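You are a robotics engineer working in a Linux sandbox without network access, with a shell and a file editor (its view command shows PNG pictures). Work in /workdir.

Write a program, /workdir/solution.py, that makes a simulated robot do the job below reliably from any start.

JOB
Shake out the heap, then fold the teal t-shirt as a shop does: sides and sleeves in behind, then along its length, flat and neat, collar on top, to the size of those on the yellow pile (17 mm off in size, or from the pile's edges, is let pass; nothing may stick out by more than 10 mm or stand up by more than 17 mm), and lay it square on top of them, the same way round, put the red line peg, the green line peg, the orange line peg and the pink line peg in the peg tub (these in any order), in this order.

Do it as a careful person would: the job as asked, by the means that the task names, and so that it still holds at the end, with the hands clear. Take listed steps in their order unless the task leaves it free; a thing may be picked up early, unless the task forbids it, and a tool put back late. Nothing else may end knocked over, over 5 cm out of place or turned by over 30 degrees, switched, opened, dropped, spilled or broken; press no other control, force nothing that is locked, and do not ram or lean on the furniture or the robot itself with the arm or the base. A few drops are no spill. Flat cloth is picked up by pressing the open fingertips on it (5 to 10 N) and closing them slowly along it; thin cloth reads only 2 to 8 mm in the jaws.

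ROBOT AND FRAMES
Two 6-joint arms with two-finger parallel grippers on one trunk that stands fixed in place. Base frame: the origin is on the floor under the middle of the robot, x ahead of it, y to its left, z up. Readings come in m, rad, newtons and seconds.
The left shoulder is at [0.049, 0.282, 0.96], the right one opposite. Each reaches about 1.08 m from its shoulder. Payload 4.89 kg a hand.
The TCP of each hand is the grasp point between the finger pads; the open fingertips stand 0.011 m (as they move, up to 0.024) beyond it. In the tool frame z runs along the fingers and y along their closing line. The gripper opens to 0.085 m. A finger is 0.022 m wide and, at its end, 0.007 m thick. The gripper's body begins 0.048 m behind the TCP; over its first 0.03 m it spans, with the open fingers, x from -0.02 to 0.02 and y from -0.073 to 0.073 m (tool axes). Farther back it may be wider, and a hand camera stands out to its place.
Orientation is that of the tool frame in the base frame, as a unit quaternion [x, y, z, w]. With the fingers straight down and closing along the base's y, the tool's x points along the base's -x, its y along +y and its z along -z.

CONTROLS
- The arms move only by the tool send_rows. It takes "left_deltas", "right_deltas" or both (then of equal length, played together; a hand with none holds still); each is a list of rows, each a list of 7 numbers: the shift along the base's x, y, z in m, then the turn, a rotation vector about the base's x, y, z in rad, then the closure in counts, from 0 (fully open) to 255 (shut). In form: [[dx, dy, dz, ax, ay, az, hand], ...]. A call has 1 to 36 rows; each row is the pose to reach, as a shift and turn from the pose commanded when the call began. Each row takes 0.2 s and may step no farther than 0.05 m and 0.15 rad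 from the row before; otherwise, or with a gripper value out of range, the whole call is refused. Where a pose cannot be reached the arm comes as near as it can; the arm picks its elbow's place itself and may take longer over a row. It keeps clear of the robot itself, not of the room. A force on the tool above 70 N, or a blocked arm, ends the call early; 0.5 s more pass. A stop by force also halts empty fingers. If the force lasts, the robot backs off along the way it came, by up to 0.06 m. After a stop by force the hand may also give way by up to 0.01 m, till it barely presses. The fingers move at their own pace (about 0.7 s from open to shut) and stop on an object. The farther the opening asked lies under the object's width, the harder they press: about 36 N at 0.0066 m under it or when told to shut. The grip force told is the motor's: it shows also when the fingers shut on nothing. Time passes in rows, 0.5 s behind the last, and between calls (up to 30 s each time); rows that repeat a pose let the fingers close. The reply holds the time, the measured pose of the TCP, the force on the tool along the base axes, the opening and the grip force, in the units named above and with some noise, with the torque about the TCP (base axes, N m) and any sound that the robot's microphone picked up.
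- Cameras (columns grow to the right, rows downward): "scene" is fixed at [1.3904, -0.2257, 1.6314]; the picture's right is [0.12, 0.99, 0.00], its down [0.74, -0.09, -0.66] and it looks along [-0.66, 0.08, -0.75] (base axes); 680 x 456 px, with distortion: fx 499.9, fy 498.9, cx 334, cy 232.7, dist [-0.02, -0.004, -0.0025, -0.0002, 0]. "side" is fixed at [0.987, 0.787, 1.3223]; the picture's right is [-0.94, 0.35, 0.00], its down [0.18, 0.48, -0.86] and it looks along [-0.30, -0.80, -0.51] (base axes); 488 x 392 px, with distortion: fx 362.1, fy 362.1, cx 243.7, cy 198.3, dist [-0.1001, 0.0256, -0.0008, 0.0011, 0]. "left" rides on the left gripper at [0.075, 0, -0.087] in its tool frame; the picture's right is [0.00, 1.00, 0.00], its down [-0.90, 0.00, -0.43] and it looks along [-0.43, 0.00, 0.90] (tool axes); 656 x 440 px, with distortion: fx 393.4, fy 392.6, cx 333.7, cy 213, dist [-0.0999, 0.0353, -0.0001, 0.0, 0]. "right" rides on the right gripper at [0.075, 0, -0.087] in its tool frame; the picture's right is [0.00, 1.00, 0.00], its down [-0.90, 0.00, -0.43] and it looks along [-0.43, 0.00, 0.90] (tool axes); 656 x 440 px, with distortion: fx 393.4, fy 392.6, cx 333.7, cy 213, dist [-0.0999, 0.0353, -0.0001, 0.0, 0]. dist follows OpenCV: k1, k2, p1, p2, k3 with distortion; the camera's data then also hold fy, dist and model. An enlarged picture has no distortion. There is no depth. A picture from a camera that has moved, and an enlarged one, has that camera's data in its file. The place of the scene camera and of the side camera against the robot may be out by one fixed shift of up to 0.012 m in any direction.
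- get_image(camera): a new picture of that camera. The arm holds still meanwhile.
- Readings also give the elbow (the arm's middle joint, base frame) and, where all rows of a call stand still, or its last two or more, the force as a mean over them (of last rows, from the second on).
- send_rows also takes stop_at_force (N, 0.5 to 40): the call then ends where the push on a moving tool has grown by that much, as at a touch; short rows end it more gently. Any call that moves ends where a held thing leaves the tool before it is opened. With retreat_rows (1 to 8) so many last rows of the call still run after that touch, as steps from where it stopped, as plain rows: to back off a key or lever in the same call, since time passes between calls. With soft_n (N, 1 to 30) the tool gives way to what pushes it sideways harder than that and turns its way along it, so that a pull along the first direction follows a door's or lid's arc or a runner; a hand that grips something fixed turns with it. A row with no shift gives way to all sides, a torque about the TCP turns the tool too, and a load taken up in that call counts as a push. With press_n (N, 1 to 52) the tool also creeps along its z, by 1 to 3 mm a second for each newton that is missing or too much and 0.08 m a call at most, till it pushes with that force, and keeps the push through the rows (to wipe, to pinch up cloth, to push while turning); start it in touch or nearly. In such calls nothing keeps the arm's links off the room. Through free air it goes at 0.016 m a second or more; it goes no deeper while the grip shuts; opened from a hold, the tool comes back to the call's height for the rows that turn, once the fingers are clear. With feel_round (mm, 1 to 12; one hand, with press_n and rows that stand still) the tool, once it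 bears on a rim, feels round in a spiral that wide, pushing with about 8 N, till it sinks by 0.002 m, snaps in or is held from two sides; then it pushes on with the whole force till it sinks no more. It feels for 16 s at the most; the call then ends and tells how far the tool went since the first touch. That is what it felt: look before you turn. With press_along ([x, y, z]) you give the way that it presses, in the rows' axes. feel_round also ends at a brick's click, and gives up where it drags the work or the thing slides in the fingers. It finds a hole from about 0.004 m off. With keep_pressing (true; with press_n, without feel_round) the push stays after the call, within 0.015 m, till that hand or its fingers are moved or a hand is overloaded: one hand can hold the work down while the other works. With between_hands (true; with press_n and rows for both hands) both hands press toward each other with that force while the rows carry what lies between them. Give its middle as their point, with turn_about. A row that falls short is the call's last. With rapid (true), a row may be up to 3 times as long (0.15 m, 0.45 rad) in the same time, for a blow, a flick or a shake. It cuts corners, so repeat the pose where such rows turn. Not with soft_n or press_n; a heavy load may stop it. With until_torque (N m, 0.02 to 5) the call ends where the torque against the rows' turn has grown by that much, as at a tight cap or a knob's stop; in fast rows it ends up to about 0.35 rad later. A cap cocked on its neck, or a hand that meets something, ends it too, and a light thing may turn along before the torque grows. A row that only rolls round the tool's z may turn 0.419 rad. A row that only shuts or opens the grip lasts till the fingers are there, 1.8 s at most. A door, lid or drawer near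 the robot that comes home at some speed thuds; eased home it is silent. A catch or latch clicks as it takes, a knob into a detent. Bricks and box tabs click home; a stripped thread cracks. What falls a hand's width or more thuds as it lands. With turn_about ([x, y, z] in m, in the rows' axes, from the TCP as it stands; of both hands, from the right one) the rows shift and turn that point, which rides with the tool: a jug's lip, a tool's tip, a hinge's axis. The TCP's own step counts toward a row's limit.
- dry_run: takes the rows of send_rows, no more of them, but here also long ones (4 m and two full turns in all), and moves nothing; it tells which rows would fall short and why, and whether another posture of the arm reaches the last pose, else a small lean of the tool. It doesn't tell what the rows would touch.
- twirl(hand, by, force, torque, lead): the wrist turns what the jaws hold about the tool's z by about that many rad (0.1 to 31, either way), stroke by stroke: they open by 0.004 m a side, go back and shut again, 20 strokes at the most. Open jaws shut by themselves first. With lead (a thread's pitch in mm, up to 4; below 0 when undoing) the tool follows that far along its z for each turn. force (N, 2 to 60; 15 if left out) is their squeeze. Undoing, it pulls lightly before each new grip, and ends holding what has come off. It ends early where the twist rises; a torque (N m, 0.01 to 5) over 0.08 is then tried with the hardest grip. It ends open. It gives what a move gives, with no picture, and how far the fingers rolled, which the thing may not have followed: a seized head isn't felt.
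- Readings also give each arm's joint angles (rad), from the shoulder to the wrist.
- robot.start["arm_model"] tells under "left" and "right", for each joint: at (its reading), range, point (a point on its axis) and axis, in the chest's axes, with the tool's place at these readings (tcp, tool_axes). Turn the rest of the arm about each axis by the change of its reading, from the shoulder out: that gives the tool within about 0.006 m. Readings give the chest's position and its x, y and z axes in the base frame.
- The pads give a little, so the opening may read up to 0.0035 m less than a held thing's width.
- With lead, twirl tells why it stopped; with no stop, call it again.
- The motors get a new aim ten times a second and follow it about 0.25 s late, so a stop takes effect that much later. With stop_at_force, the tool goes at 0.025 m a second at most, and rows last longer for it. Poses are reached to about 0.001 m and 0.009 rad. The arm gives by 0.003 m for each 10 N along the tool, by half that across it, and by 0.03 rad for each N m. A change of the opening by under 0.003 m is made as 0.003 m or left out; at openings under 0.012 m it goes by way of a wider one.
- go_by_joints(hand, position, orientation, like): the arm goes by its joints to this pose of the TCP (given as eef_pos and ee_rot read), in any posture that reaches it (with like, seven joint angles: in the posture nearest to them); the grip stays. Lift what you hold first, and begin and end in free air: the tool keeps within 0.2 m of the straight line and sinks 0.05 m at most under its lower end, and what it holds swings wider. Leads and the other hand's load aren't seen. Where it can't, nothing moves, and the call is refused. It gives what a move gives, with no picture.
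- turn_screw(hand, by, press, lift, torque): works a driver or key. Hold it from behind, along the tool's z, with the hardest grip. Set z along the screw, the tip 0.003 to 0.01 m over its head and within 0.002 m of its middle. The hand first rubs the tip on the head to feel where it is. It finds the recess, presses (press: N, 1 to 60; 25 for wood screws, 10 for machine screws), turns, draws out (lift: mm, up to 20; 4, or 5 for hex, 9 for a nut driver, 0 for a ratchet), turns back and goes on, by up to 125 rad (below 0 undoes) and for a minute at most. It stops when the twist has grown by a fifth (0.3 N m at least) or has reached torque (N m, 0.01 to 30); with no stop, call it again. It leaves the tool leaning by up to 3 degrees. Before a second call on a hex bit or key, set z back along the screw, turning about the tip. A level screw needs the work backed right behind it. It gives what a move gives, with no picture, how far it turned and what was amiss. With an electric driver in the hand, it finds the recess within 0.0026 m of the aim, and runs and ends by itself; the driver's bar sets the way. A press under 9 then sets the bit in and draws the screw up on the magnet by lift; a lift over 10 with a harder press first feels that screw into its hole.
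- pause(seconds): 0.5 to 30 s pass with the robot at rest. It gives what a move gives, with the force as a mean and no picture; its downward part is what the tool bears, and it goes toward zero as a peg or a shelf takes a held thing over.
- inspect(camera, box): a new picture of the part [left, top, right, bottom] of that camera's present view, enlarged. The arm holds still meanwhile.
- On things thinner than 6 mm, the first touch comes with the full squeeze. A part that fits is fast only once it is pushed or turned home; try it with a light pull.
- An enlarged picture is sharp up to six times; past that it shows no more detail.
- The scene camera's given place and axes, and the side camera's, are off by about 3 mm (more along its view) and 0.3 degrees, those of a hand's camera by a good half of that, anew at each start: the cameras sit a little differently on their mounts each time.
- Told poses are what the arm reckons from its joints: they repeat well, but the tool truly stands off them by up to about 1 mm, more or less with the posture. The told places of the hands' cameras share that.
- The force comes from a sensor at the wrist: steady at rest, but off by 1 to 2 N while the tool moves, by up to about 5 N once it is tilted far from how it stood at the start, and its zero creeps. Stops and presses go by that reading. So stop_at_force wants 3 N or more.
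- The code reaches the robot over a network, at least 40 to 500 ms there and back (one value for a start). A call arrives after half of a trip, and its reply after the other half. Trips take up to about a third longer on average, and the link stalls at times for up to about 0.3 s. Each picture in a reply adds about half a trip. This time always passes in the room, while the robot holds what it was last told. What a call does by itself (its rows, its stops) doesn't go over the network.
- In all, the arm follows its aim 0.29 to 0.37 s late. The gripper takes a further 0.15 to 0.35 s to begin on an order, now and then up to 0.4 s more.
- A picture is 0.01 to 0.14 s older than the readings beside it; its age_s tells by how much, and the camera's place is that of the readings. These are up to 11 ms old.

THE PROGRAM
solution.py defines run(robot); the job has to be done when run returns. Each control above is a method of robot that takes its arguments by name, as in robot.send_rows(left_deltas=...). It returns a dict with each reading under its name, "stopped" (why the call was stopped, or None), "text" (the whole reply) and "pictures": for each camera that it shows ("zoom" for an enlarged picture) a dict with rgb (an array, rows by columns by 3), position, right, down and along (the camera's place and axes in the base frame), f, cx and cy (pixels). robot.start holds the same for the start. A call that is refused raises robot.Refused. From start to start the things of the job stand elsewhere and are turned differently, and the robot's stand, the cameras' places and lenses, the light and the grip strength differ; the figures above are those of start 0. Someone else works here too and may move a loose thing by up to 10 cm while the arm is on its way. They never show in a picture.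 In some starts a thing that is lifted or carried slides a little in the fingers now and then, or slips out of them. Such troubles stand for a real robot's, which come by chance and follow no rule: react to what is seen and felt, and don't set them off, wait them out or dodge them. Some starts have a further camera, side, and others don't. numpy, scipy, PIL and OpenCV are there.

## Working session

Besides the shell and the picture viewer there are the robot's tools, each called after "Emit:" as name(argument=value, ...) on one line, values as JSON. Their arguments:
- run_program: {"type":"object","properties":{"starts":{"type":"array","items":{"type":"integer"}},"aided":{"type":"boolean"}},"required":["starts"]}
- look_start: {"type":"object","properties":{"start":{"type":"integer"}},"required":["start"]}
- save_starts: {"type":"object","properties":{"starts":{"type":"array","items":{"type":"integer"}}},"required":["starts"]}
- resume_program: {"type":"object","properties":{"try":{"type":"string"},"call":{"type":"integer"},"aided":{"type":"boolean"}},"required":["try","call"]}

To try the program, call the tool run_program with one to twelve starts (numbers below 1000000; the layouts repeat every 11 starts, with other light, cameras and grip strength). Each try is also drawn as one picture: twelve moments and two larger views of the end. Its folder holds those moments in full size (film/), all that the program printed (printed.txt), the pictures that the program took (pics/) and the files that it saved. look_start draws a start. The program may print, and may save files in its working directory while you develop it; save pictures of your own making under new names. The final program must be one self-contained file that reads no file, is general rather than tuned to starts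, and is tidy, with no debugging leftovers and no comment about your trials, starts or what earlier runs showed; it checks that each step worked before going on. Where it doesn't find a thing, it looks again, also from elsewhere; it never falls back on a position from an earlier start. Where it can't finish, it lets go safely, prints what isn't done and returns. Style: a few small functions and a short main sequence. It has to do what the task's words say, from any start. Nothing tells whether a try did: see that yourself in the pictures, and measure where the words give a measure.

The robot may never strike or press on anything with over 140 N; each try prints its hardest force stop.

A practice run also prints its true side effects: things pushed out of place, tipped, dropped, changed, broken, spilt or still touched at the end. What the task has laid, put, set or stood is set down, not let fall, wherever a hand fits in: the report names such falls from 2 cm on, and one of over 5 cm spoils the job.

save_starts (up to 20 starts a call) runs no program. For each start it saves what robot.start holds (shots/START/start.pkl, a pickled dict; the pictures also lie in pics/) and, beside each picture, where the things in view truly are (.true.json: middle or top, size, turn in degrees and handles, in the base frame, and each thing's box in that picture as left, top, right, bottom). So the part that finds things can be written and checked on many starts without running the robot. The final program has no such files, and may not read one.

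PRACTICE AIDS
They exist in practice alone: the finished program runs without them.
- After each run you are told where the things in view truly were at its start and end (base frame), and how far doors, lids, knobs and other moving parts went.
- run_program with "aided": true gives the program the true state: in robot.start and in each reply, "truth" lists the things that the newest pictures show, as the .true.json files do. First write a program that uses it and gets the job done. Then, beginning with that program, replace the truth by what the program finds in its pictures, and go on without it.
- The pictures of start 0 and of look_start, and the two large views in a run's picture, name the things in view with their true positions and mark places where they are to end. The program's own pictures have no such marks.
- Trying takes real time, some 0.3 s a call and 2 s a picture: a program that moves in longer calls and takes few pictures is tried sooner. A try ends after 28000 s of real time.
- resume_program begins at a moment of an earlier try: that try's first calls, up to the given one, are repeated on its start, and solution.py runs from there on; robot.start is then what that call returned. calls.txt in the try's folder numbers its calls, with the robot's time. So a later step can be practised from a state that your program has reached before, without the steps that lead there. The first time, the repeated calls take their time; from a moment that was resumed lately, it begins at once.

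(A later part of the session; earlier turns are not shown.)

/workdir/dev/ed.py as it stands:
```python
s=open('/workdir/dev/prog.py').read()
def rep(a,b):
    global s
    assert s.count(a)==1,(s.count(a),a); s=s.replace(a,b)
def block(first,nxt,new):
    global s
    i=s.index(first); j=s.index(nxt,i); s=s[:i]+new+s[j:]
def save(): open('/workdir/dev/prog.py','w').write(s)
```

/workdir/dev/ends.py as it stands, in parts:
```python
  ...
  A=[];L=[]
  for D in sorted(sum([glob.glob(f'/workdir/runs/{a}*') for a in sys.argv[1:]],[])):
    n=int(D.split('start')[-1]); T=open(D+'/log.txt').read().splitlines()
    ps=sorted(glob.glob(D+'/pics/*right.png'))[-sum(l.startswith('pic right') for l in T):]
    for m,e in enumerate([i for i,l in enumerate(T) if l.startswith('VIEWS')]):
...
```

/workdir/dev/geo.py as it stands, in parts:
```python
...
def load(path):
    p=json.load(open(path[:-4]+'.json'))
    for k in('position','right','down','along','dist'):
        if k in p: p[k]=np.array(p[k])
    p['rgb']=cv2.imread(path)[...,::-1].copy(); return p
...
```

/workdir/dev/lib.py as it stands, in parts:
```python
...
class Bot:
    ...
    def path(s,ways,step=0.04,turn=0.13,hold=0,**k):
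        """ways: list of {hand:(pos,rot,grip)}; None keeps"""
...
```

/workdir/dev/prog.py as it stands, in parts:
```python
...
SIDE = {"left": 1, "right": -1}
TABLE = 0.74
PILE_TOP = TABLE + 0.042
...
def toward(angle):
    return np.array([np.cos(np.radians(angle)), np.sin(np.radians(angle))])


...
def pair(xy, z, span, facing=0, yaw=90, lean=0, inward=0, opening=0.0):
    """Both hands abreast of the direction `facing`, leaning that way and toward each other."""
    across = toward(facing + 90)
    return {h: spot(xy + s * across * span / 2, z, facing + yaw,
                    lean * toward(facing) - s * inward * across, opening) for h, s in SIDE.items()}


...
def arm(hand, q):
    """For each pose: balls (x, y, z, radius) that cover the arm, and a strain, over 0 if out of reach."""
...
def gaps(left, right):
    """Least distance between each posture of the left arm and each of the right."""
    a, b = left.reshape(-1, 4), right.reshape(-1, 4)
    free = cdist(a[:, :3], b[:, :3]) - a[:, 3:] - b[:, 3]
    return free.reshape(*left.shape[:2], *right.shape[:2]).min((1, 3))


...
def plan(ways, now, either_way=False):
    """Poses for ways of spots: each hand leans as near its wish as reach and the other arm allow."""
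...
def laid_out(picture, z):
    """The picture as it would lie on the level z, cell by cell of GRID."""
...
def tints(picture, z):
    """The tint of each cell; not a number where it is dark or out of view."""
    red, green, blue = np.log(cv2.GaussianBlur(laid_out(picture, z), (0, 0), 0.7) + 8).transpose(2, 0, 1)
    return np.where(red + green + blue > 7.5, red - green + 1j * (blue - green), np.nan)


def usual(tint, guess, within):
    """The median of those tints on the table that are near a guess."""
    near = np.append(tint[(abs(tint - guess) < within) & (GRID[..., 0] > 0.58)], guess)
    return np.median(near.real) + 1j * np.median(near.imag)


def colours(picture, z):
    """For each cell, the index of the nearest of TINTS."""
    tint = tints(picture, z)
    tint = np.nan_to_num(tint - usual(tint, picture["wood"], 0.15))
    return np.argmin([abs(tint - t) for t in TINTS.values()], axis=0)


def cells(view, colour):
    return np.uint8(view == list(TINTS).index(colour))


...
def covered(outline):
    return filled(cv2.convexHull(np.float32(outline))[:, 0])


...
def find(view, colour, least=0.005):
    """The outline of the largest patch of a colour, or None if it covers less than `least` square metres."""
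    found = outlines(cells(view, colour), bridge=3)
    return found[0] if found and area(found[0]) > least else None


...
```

View /workdir/v/a.png

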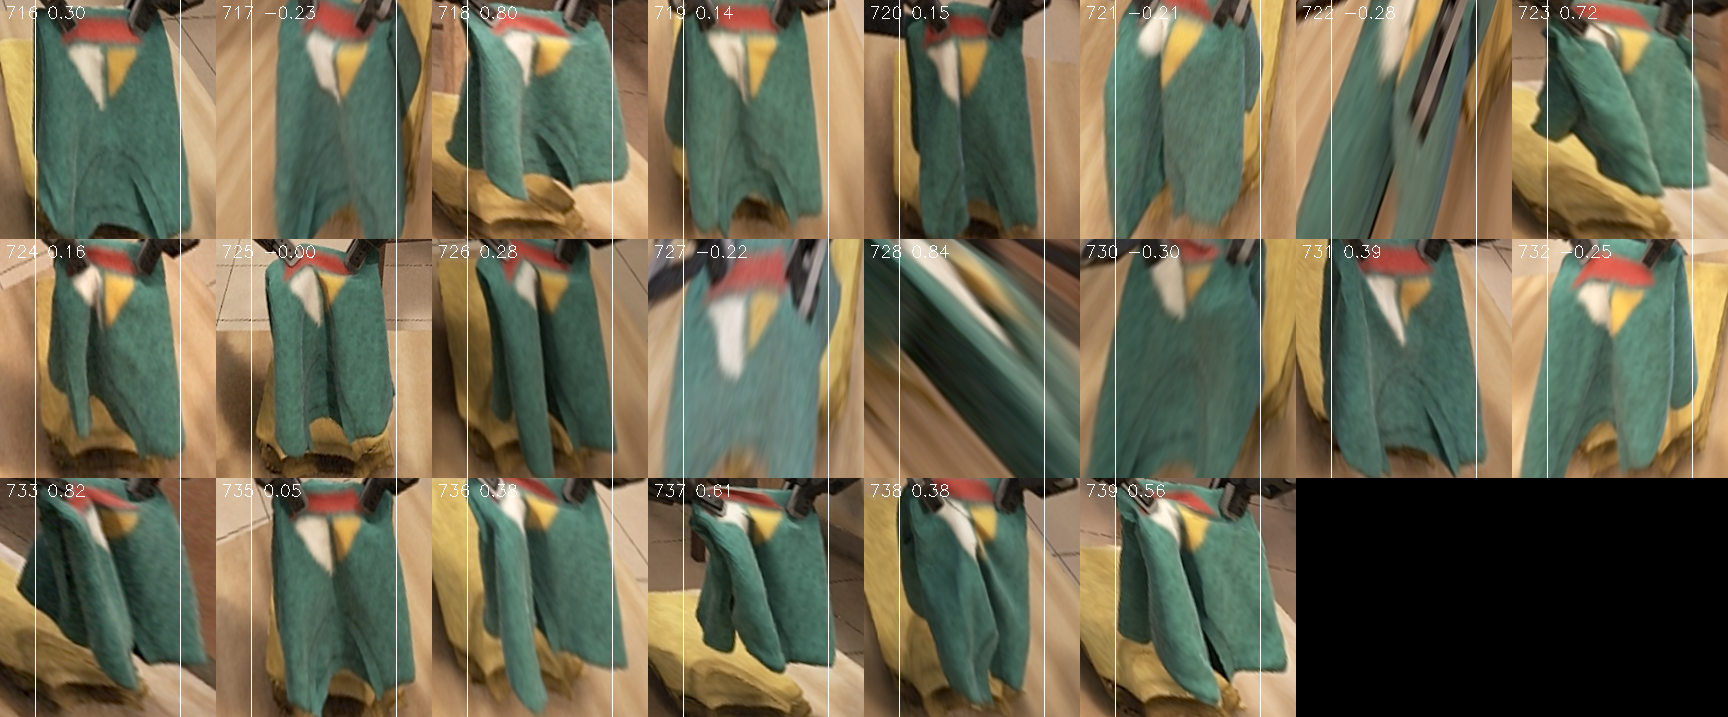

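```bash
cd /workdir; for n in 733 737 725; do echo == $n; python3 - $n <<'E'
import sys,glob,ast
T=open(glob.glob(f'/workdir/runs/01*start{sys.argv[1]}')[0]+'/log.txt').read().splitlines(); on=0
for l in T:
    if l.startswith('ROPE'): on=1
    if on and l.startswith('PLAN'):
        p=ast.literal_eval(l.split(' ',2)[2])
        if len(p)==2 and len(p['left'].split())>4:
            for h in p: print(' ',h[0],p[h].split()[2].split('/')[0],' '.join('/'.join(q.split('/')[1:]) for q in p[h].split()[2:]))
E
done; cat /tmp/t/r0.py | head -30
```

```text
== 733
  l 18 0/0 0/0 0/0
  r 18 0/0 0/0 0/0
  l 43 0/0 0/0 0/0 -22/0 -55/-11 -55/0 -33/0 -33/0 -44/0 -44/0
  r 43 0/0 0/0 0/0 -22/0 -55/0 -55/0 -33/0 -33/0 -44/0 -44/0
  l -71 0/0 0/0 0/0 22/0 22/0 22/0 22/0 33/0 44/0 44/0
  r -71 0/0 0/0 22/0 44/0 44/0 44/0 33/0 33/0 44/0 44/0
  l -75 0/0 0/0 0/0 0/0 0/0 -11/0 -22/0 -33/0 -33/0 -33/0
  r -75 0/0 0/0 0/0 0/0 0/0 -11/0 -22/0 -22/0 -22/0 -11/0
  l 15 0/-22 -11/-22 -22/-22 -33/-11 -22/-11 -11/-22 0/-33 0/-33 -11/-44 -33/-55 -33/-44 -33/-44 -44/-33 -44/-33 -44/-33
  r 15 0/33 0/33 0/33 0/33 0/33 0/33 0/33 0/33 0/33 -11/33 -22/33 -33/33 -44/33 -44/33 -44/33
== 737
  l 18 0/0 0/0 0/0
  r 18 0/0 0/0 0/0
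  l 42 0/0 0/0 -11/0 -33/0 -66/-11 -55/-22 -44/-11 -33/0 -44/0 -44/0
  r 42 0/0 0/0 0/0 -22/0 -44/11 -44/0 -33/0 -33/0 -44/0 -44/0
  l -73 0/0 0/0 0/0 22/0 22/0 22/0 22/0 33/0 44/0 44/0
  r -73 0/0 0/0 11/0 44/0 44/0 33/0 33/0 33/0 44/0 44/0
  l -76 0/0 0/0 0/0 0/0 -11/0 -22/0 -33/0 -33/0 -33/0
  r -76 0/0 0/0 0/0 0/0 -11/0 -22/0 -22/0 -22/0 -22/11
  l -167 0/11 11/11 33/11 44/0 33/22 22/33 11/33 11/33 22/44 44/55 44/44 44/44 44/33 44/33 44/33
  r 12 0/33 0/33 0/33 0/33 0/33 0/33 0/33 0/33 0/33 -11/33 -22/33 -33/33 -44/33 -44/33 -44/33
== 725
  l 18 0/0 0/0 0/0
  r 18 0/0 0/0 0/0
  l 37 0/0 0/0 -11/0 -33/0 -66/-11 -55/-22 -44/-11 -33/0 -44/0 -44/0
  r 37 0/0 0/0 0/0 -22/0 -55/0 -44/0 -33/0 -33/0 -44/0 -44/0
  l -67 0/0 0/0 0/0 22/0 22/0 22/0 22/0 33/0 44/0 44/0
  r -67 0/0 0/0 22/0 44/0 44/0 33/0 33/0 33/0 44/0 44/0
  l -76 0/0 0/0 0/0 0/0 -11/0 -22/0 -33/0 -33/0 -33/0
  r -76 0/0 0/0 0/0 0/0 -11/0 -22/0 -22/0 -22/0 -22/11
  l -164 0/11 11/11 22/11 33/0 33/22 22/33 11/33 11/33 22/33 55/44 55/44 44/44 44/33 44/33 44/33
  r 15 0/33 0/33 0/33 0/33 0/33 0/33 0/33 0/33 0/33 -11/33 -22/33 -33/33 -44/33 -44/33 -44/33
import sys; sys.path.insert(0,'/workdir/dev')
from prog import *; from ends import PILES; import prog
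prog.logplan=lambda *a:None
def test(pile,collar,span=0.07,inward=33,lay=((0.115,0.215,20),(0.1,0.195,25),(0.005,0.125,35),(-0.066,0.05,45),(-0.089,0.015,45))):
    W=[pair(pile+on*toward(collar),PILE_TOP+z,span,collar,lean=l,inward=inward) for on,z,l in lay]
    now={h:np.r_[W[0][h][:3],collar+90,0,0,0] for h in SIDE}; P=plan(W,now)
    return [round(arm('left',p['left'])[1][0]*1e3) for p in P],[tuple(int(v) for v in p['left'][4:6]) for p in P],[round(gaps(*[arm(h,p[h])[0] for h in SIDE])[0,0]*1e3) for p in P]
for k,(x,y,a) in PILES.items(): print(k,*test(np.array([x,y]),a))
for d in((0,0.04),(-0.02,0.04),(0,0.07),(0,0.1),(-0.02,0.1)): print(d,*test(np.array([.718,-.517])+d,-5))
print()
for d,a in(((0.01,0.12),-5),((0.012,0.135),-5),((0.013,0.15),-5),((-0.01,0.09),10),((-0.01,0.06),15),((-0.015,0.04),20),((-0.02,0.115),-5)): print(d,a,*test(np.array([.718,-.517])+d,a))
```

```bash
cd /workdir; cat > /tmp/t/e2.py <<'E'
exec(open('/workdir/dev/ed.py').read())
block('    lean = np.radians(np.hypot(*wish[4:6]))','    best = np.argsort','''    off = abs(q[:, 4:6] - [wish[4:6] @ toward(wish[3] + 90), wish[4:6] @ toward(wish[3])])
    cost = off ** 1.5 @ [1, 4] + (strain > 0) * (1e3 + 1e5 * strain)
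''')
save()
E
python3 /tmp/t/e2.py; cat > /tmp/t/r1.py <<'E'
import sys; sys.path.insert(0,'/workdir/dev')
from prog import *; from ends import PILES; import prog
prog.logplan=lambda *a:None
MID={0:0.0,1:0.135,2:0.062,3:0.068,4:0.124,5:0.162,6:0.0,7:0.0,8:-0.016,9:0.056,10:-0.08}
def test(k,x0,a,b,span=0.07):
    *pile,collar=PILES[k] if k else (.703,-.418,7); pile=np.array(pile); c=np.array([x0+0.075,MID[k]+0.012]); f=-75; tc=toward(f)
    W=[pair(c,TABLE+0.004,span,f,inward=a,opening=0.07)]+[pair(c+on*tc+[-back,0],TABLE+z,span+0.008,f,inward=a+(b-a)*j) for on,back,z,j in((0.02,0,0.05,0),(0.07,0.015,0.135,0.5),(0.1,0.04,0.255,1))]
    W+=[pair(pile+on*toward(collar),PILE_TOP+z,span+0.008,collar,lean=l,inward=b+(a-b)*j) for on,z,l,j in((0.115,0.215,20,0),(0.1,0.195,25,0),(0.005,0.125,35,0),(-0.066,0.05,45,0.5),(-0.089,0.015,45,0.5))]
    now={h:np.r_[W[0][h][:3],0,0,0,0] for h in SIDE}; P=plan(W,now,True)
    return int(P[0]['left'][3]),' '.join('%d,%d'%(abs(p['left'][5]),abs(p['right'][5])) for p in P),max(round(arm('left',p['left'])[1][0]*1e3) for p in P),[round(gaps(*[arm(h,p[h])[0] for h in SIDE])[0,0]*1e3) for p in P]
for x0,a,b in((0.66,22,44),(0.63,22,44),(0.63,11,33)):
    print(x0,a,b)
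    for k in PILES: print(' ',k,*test(k,x0,a,b))
E
python3 /tmp/t/r1.py; grep -h ROOM runs/018*/log.txt runs/019*/log.txt | awk '{printf "%.3f/%.3f/%.3f\n",$2,$3,$4}' | uniq | head -16 | tr '\n' ' '
```

```text
0.66 22 44
  0 15 22,33 22,22 33,33 33,44 44,44 44,44 44,44 33,33 33,33 -5 [42, 38, 90, 107, 131, 128, 125, 77, 77]
  1 15 22,33 22,22 33,33 33,44 44,44 44,44 44,44 33,33 33,33 -20 [42, 38, 84, 106, 125, 124, 124, 77, 77]
  2 15 22,33 22,22 33,33 33,44 44,44 44,44 44,44 33,33 33,33 -3 [42, 38, 84, 106, 128, 125, 124, 77, 77]
  3 15 22,33 22,22 33,33 33,44 44,44 44,44 44,44 33,33 33,33 -2 [42, 38, 84, 106, 128, 125, 124, 77, 77]
  4 15 22,33 22,22 33,33 33,44 44,44 44,44 44,44 33,33 33,33 -18 [42, 38, 84, 106, 125, 124, 124, 77, 77]
  5 15 22,33 22,22 33,33 33,44 44,44 44,44 44,44 33,33 33,33 -1 [42, 38, 79, 104, 125, 124, 124, 77, 77]
  6 15 22,33 22,22 33,33 33,44 44,44 44,44 44,44 33,33 33,33 -6 [42, 38, 90, 107, 131, 128, 125, 77, 77]
  7 15 22,33 22,22 33,33 33,44 44,44 44,44 44,44 33,33 33,33 -11 [42, 38, 90, 107, 130, 125, 124, 77, 77]
  8 15 22,33 22,22 33,33 33,44 44,44 44,44 44,44 33,33 33,33 -6 [42, 38, 90, 107, 128, 125, 124, 77, 77]
  9 15 22,33 22,22 33,33 33,44 44,44 44,44 44,44 33,33 33,33 -2 [42, 38, 84, 106, 125, 124, 124, 77, 77]
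  10 -165 11,22 22,22 22,33 22,44 44,44 44,44 44,44 33,33 33,33 -5 [35, 80, 105, 120, 158, 157, 155, 117, 117]
0.63 22 44
  0 15 22,33 22,22 33,33 33,44 44,44 44,44 44,44 33,33 33,33 -5 [42, 38, 84, 106, 131, 128, 125, 77, 77]
  1 15 22,33 22,22 33,33 33,44 44,44 44,44 44,44 33,33 33,33 -23 [42, 38, 79, 104, 125, 124, 124, 77, 77]
  2 -165 22,22 22,22 33,33 33,44 44,44 44,44 44,44 33,33 33,33 -3 [67, 75, 118, 139, 157, 155, 154, 117, 117]
  3 -165 22,22 22,22 33,33 33,44 44,44 44,44 44,44 33,33 33,33 -1 [67, 75, 118, 139, 157, 155, 154, 117, 117]
  4 15 22,33 22,22 33,33 33,44 44,44 44,44 44,44 33,33 33,33 -20 [42, 38, 79, 104, 125, 124, 124, 77, 77]
  5 -165 22,22 22,22 33,33 33,44 44,44 44,44 44,44 33,33 33,33 -3 [65, 74, 89, 113, 155, 154, 154, 117, 117]
  6 15 22,33 22,22 33,33 33,44 44,44 44,44 44,44 33,33 33,33 -6 [42, 38, 84, 106, 131, 128, 125, 77, 77]
  7 15 22,33 22,22 33,33 33,44 44,44 44,44 44,44 33,33 33,33 -11 [42, 38, 84, 106, 130, 125, 124, 77, 77]
  8 15 22,33 22,22 33,33 33,44 44,44 44,44 44,44 33,33 33,33 -6 [42, 38, 84, 106, 125, 124, 124, 77, 77]
  9 -165 22,22 22,22 33,33 33,44 44,44 44,44 44,44 33,33 33,33 -1 [67, 75, 118, 139, 155, 154, 154, 117, 117]
  10 15 22,33 22,22 33,33 33,44 44,44 44,44 44,44 33,33 33,33 -7 [42, 38, 90, 107, 131, 128, 125, 77, 77]
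0.63 11 33
  0 -165 22,22 11,11 22,22 22,33 44,33 33,33 33,33 22,22 22,22 -2 [67, 38, 76, 101, 141, 125, 118, 75, 75]
  1 -165 22,22 11,11 22,22 22,33 33,33 33,33 33,33 22,22 22,22 -6 [67, 38, 75, 96, 117, 117, 117, 75, 75]
  2 -165 22,22 11,11 22,22 33,33 33,33 33,33 33,33 22,22 22,22 -2 [67, 38, 76, 121, 121, 118, 117, 75, 75]
  3 -165 22,22 11,11 22,22 33,33 33,33 33,33 33,33 22,22 22,22 -1 [67, 38, 76, 121, 125, 118, 117, 75, 75]
  4 -165 22,22 11,11 22,22 22,33 33,33 33,33 33,33 22,22 22,22 -2 [67, 38, 75, 96, 117, 117, 117, 75, 75]
  5 -165 22,22 11,11 22,22 33,33 33,33 33,33 33,33 22,22 22,22 -3 [65, 38, 75, 118, 118, 117, 117, 75, 75]
  6 -165 22,22 11,11 22,22 22,33 44,33 33,33 33,33 22,22 22,22 -3 [67, 38, 76, 101, 141, 125, 118, 75, 75]
  7 -165 22,22 11,11 22,22 22,33 33,33 33,33 33,33 22,22 22,22 -9 [67, 38, 76, 101, 127, 121, 118, 75, 75]
  8 -165 22,22 11,11 22,22 22,33 33,33 33,33 33,33 22,22 22,22 -14 [67, 38, 76, 101, 121, 118, 117, 75, 75]
  9 -165 22,22 11,11 22,22 33,33 33,33 33,33 33,33 22,22 22,22 -2 [67, 38, 76, 121, 118, 117, 117, 75, 75]
  10 -165 11,22 11,11 22,22 22,33 44,33 33,33 33,33 22,22 22,22 -1 [37, 38, 80, 105, 141, 121, 118, 75, 75]
0.135/0.135/0.137 0.135/0.135/0.135 0.062/0.068/0.057 0.061/0.068/0.055 0.068/0.076/0.061 0.067/0.076/0.059 0.124/0.124/0.249 0.162/0.162/0.241 0.000/-0.076/0.027 0.000/-0.037/0.059 -0.016/-0.008/-0.025 0.056/0.065/0.047 -0.081/-0.083/-0.081 -0.079/-0.077/-0.081 0.134/0.136/0.133 0.064/0.071/0.057 
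```

```bash
cd /workdir; for n in 704 705 706 707 708 709 710 711 712 713 714 715; do echo -n "$n: "; grep -E '^(FIT |TIP|VARY|TROUBLE)' runs/017_start$n/log.txt | awk '/^VARY/{printf " V"} /^FIT /{printf " F"} /^TIP/{printf "t%s",$NF} /^TROUBLE/{printf " X"}'; echo; done; rm -f v/a.png; RES=0.003 python3 dev/surv.py FIT 3,4,5,6,7,8,9,10 8 '017_start70[4568]' '017_start71[01]'
```

```text
704:  V Ft0 F F V Ft0 Ft0 Ft0 Ft0 Ft0 Ft0 Ft0 Ft1 Ft0 F X
705:  V Ft0 F F V Ft0 Ft0 Ft0 Ft0 Ft0 Ft1 F F Ft1 Ft0 X
706:  V Ft0 F F V Ft0 Ft0 Ft0 Ft0 Ft0 Ft0 Ft0 Ft0 Ft0 Ft0 X
707:  V Ft0 F F V Ft0 Ft0 Ft0 Ft0 Ft0 Ft1 Ft0 F F F
708:  V Ft0 F F F V Ft0 Ft0 Ft0 Ft1 Ft0 F F
709:  V Ft0 F F V Ft0 Ft0 X
710:  V Ft0 F F V F F F
711:  V Ft0 F F V Ft0 Ft1 Ft0 F F F
712:  V Ft0 F F V Ft0 Ft0 Ft0 Ft0 Ft0 Ft0 Ft0 Ft0 Ft1 Ft0 X
713:  V Ft0 F F V Ft0 Ft0 Ft0 Ft0 Ft0 Ft1 Ft0 Ft1 Ft0 Ft0 X
714:  V Ft0 F F V Ft0 Ft0 Ft0 Ft0 Ft0 Ft0 Ft0 Ft0 Ft0 Ft0 X
715:  V Ft0 F F V Ft0 Ft0 Ft0 Ft1 Ft0 F F
```

View /workdir/v/a.png

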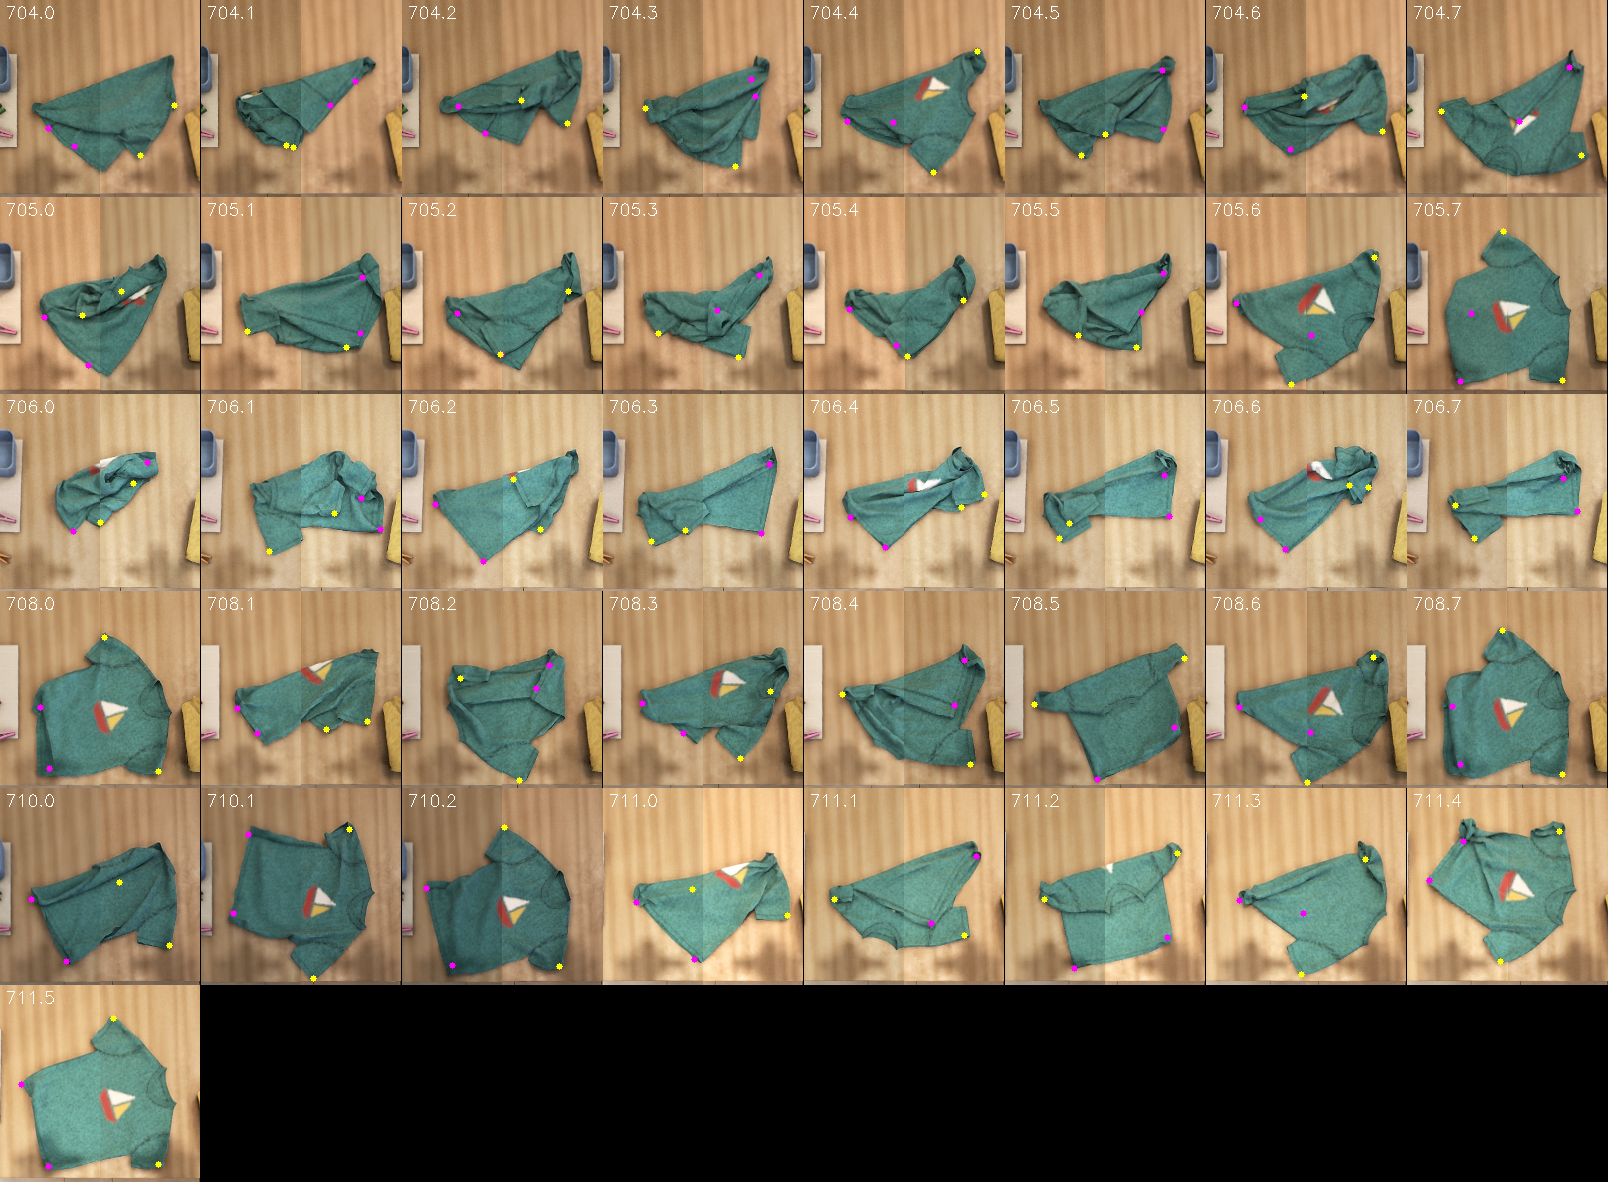

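```bash
cd /workdir
cat dev/stereo.py; grep -n "def startno" -A8 dev/lib.py; grep -n "def log" -A4 dev/lib.py
```

```text
import sys,glob; sys.path.insert(0,'/workdir/dev')
from geo import *; from mont import *
import see
from scipy.ndimage import median_filter
def heights(a,b,box,zs,res=0.0015,s=5):
    G=lambda im,s:cv2.GaussianBlur(im,(0,0),s); S=[]
    for z in zs:
        u,v=[np.log(ortho(p,z,*box,res).astype(np.float32).sum(2)+20) for p in(a,b)]
        u,v=[G(w,0.8)-G(w,3) for w in(u,v)]; u,v=[w/np.sqrt(G(w*w,3)+1e-5) for w in(u,v)]
        S.append(G(u*v,s))
    S=np.array(S); return median_filter(zs[S.argmax(0)],5),S.max(0)
def show(a,b,box,z0,top=0.05,res=0.0015):
    H,q=heights(a,b,box,np.arange(z0,z0+top+0.012,0.0015),res); im=ortho(a,z0+0.015,*box,res)
    m=see.teal(im[...,::-1]).astype(np.uint8); c=max(cv2.findContours(m,0,1)[0],key=cv2.contourArea); m=cv2.drawContours(m*0,[c],0,1,-1)
    V=cv2.applyColorMap(np.clip((H-z0)/top*255,0,255).astype(np.uint8),cv2.COLORMAP_TURBO); V[m==0]=0
    k=cv2.erode(m,np.ones((11,11),np.uint8))>0
    return im,V,np.percentile((H[k]-z0)*1e3,[10,50,90,98]).round(),q[k].mean().round(2)
if __name__=='__main__':
    A=[];L=[]
    for d in sys.argv[2:]:
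        i=int(sys.argv[1]); l=sorted(glob.glob(f'/workdir/runs/{d}/pics/*left.png'))[i]; r=sorted(glob.glob(f'/workdir/runs/{d}/pics/*right.png'))[i]
        im,V,p,q=show(load(l),load(r),(0.58,0.9,-0.27,0.27),0.74,0.04); print(d,p,q); A.append(np.vstack([im,V])); L.append(d[-3:])
    mont(A,4,'/workdir/v/a.png',1,L)
29:def startno(): return int(os.getcwd().split('start')[-1].split('_')[0])
30-class Bot:
31-    def __init__(s,robot,grip=None):
32-        s.r=robot; s.last=robot.start; s.grip=grip or {h:(0 if robot.start[h+'_width']>0.03 else 255) for h in('left','right')}; s.t0=time.time()
33-    def pos(s,h): return np.array(s.last[h+'_eef_pos'])
34-    def rot(s,h): return Rot.from_quat(s.last[h+'_ee_rot'])
35-    def send(s,**k):
36-        t=time.time(); t0=s.last['t']
37-        s.last=s.r.send_rows(**k)
9:def log(*a):
10-    global _f
11-    if _f is None: _f=open('log.txt','a')
12-    print(*a,file=_f,flush=True)
13-SIDE={'left':1,'right':-1}
```

```bash
cd /workdir; cat > /tmp/t/e3.py <<'E'
exec(open('/workdir/dev/ed.py').read())
rep('''def cells(view, colour):''','''def grain(picture, z):
    """The fine light and dark of a picture, laid out on the level z."""
    shade = np.log(laid_out(picture, z).sum(2) + 20)
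    return cv2.GaussianBlur(shade, (0, 0), 0.6) - cv2.GaussianBlur(shade, (0, 0), 2)


def heights(pictures, levels):
    """For each cell, the level at which two pictures show the same grain."""
    matches = []
    for z in levels:
        a, b = [g / np.sqrt(cv2.GaussianBlur(g * g, (0, 0), 2) + 1e-5) for g in (grain(p, z) for p in pictures)]
        matches.append(cv2.GaussianBlur(a * b, (0, 0), 4))
    return cv2.medianBlur(np.float32(levels[np.argmax(matches, axis=0)]), 5)


def cells(view, colour):''')
save()
E
python3 /tmp/t/e3.py; cat > /tmp/t/h1.py <<'E'
import sys,glob,ast,time; sys.path.insert(0,'/workdir/dev')
from ends import *
R=[]
for D in sorted(sum([glob.glob(f'/workdir/runs/{a}*') for a in sys.argv[1:]],[])):
    n=int(D.split('start')[-1]); T=open(D+'/log.txt').read().splitlines()
    ps=sorted(glob.glob(D+'/pics/*right.png'))[-sum(l.startswith('pic right') for l in T):]
    for m,e in enumerate([i for i,l in enumerate(T) if l.startswith('VIEWS')]):
        k=sum(l.startswith('pic right') for l in T[:e]); pp=[load(ps[k]),load(ps[k+1])]; w=P.usual(P.tints(load(ps[0]),0.74),P.WOOD,0.7)
        for p in pp: p['wood']=w
        S=[t for t in ast.literal_eval([l for l in T[e:] if l.startswith('pic right')][0].split(' ',2)[2]) if 'teal' in t['name']]
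        t=time.time(); H=P.heights(pp,P.PILE_TOP+np.arange(0,0.07,0.002)); t=time.time()-t; o=P.find(P.colours(pp[0],0.797),'teal')
        m=P.covered(o)&(P.laid_out(pp[0],0.81).sum(2)>0)&(P.laid_out(pp[1],0.81).sum(2)>0)
        h=(H[cv2.erode(m,np.ones((13,13),np.uint8))>0]-P.PILE_TOP)*1e3; R.append([(S[0]['top_z']-0.782)*1e3,*np.percentile(h,[50,90,97,99,100])]); print(n,np.round(R[-1]),end=' ')
R=np.array(R); print(t,(R[:,:1]-R).mean(0).round(1),(R[:,:1]-R).std(0).round(1))
E
python3 /tmp/t/h1.py 018 019
```

```text
716 [37. 26. 32. 36. 46. 58.] 717 [50. 32. 42. 46. 46. 46.] 718 [37. 24. 30. 32. 32. 34.] 719 [40. 26. 34. 36. 36. 36.] 720 [47. 36. 44. 46. 46. 66.] 721 [41. 24. 32. 36. 66. 68.] 722 [44. 28. 34. 38. 40. 62.] 723 [49. 30. 40. 44. 46. 50.] 724 [38. 28. 34. 38. 38. 68.] 725 [42. 30. 40. 42. 42. 66.] 726 [41. 26. 34. 36. 38. 68.] 727 [39. 24. 30. 34. 36. 56.] 728 [44. 28. 34. 38. 40. 40.] 730 [40. 28. 34. 36. 36. 64.] 731 [38. 26. 34. 38. 40. 68.] 732 [34. 24. 28. 30. 30. 30.] 733 [35. 28. 34. 36. 36. 36.] 735 [39. 26. 32. 34. 34. 34.] 736 [34. 28. 32. 34. 34. 44.] 737 [36. 26. 32. 34. 36. 36.] 738 [56. 36. 48. 52. 54. 68.] 739 [41. 28. 36. 38. 40. 40.] 1.341125726699829 [  0.   13.2   6.    3.1   0.5 -10.7] [ 0.   3.5  2.6  2.2  6.3 12.9]
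```

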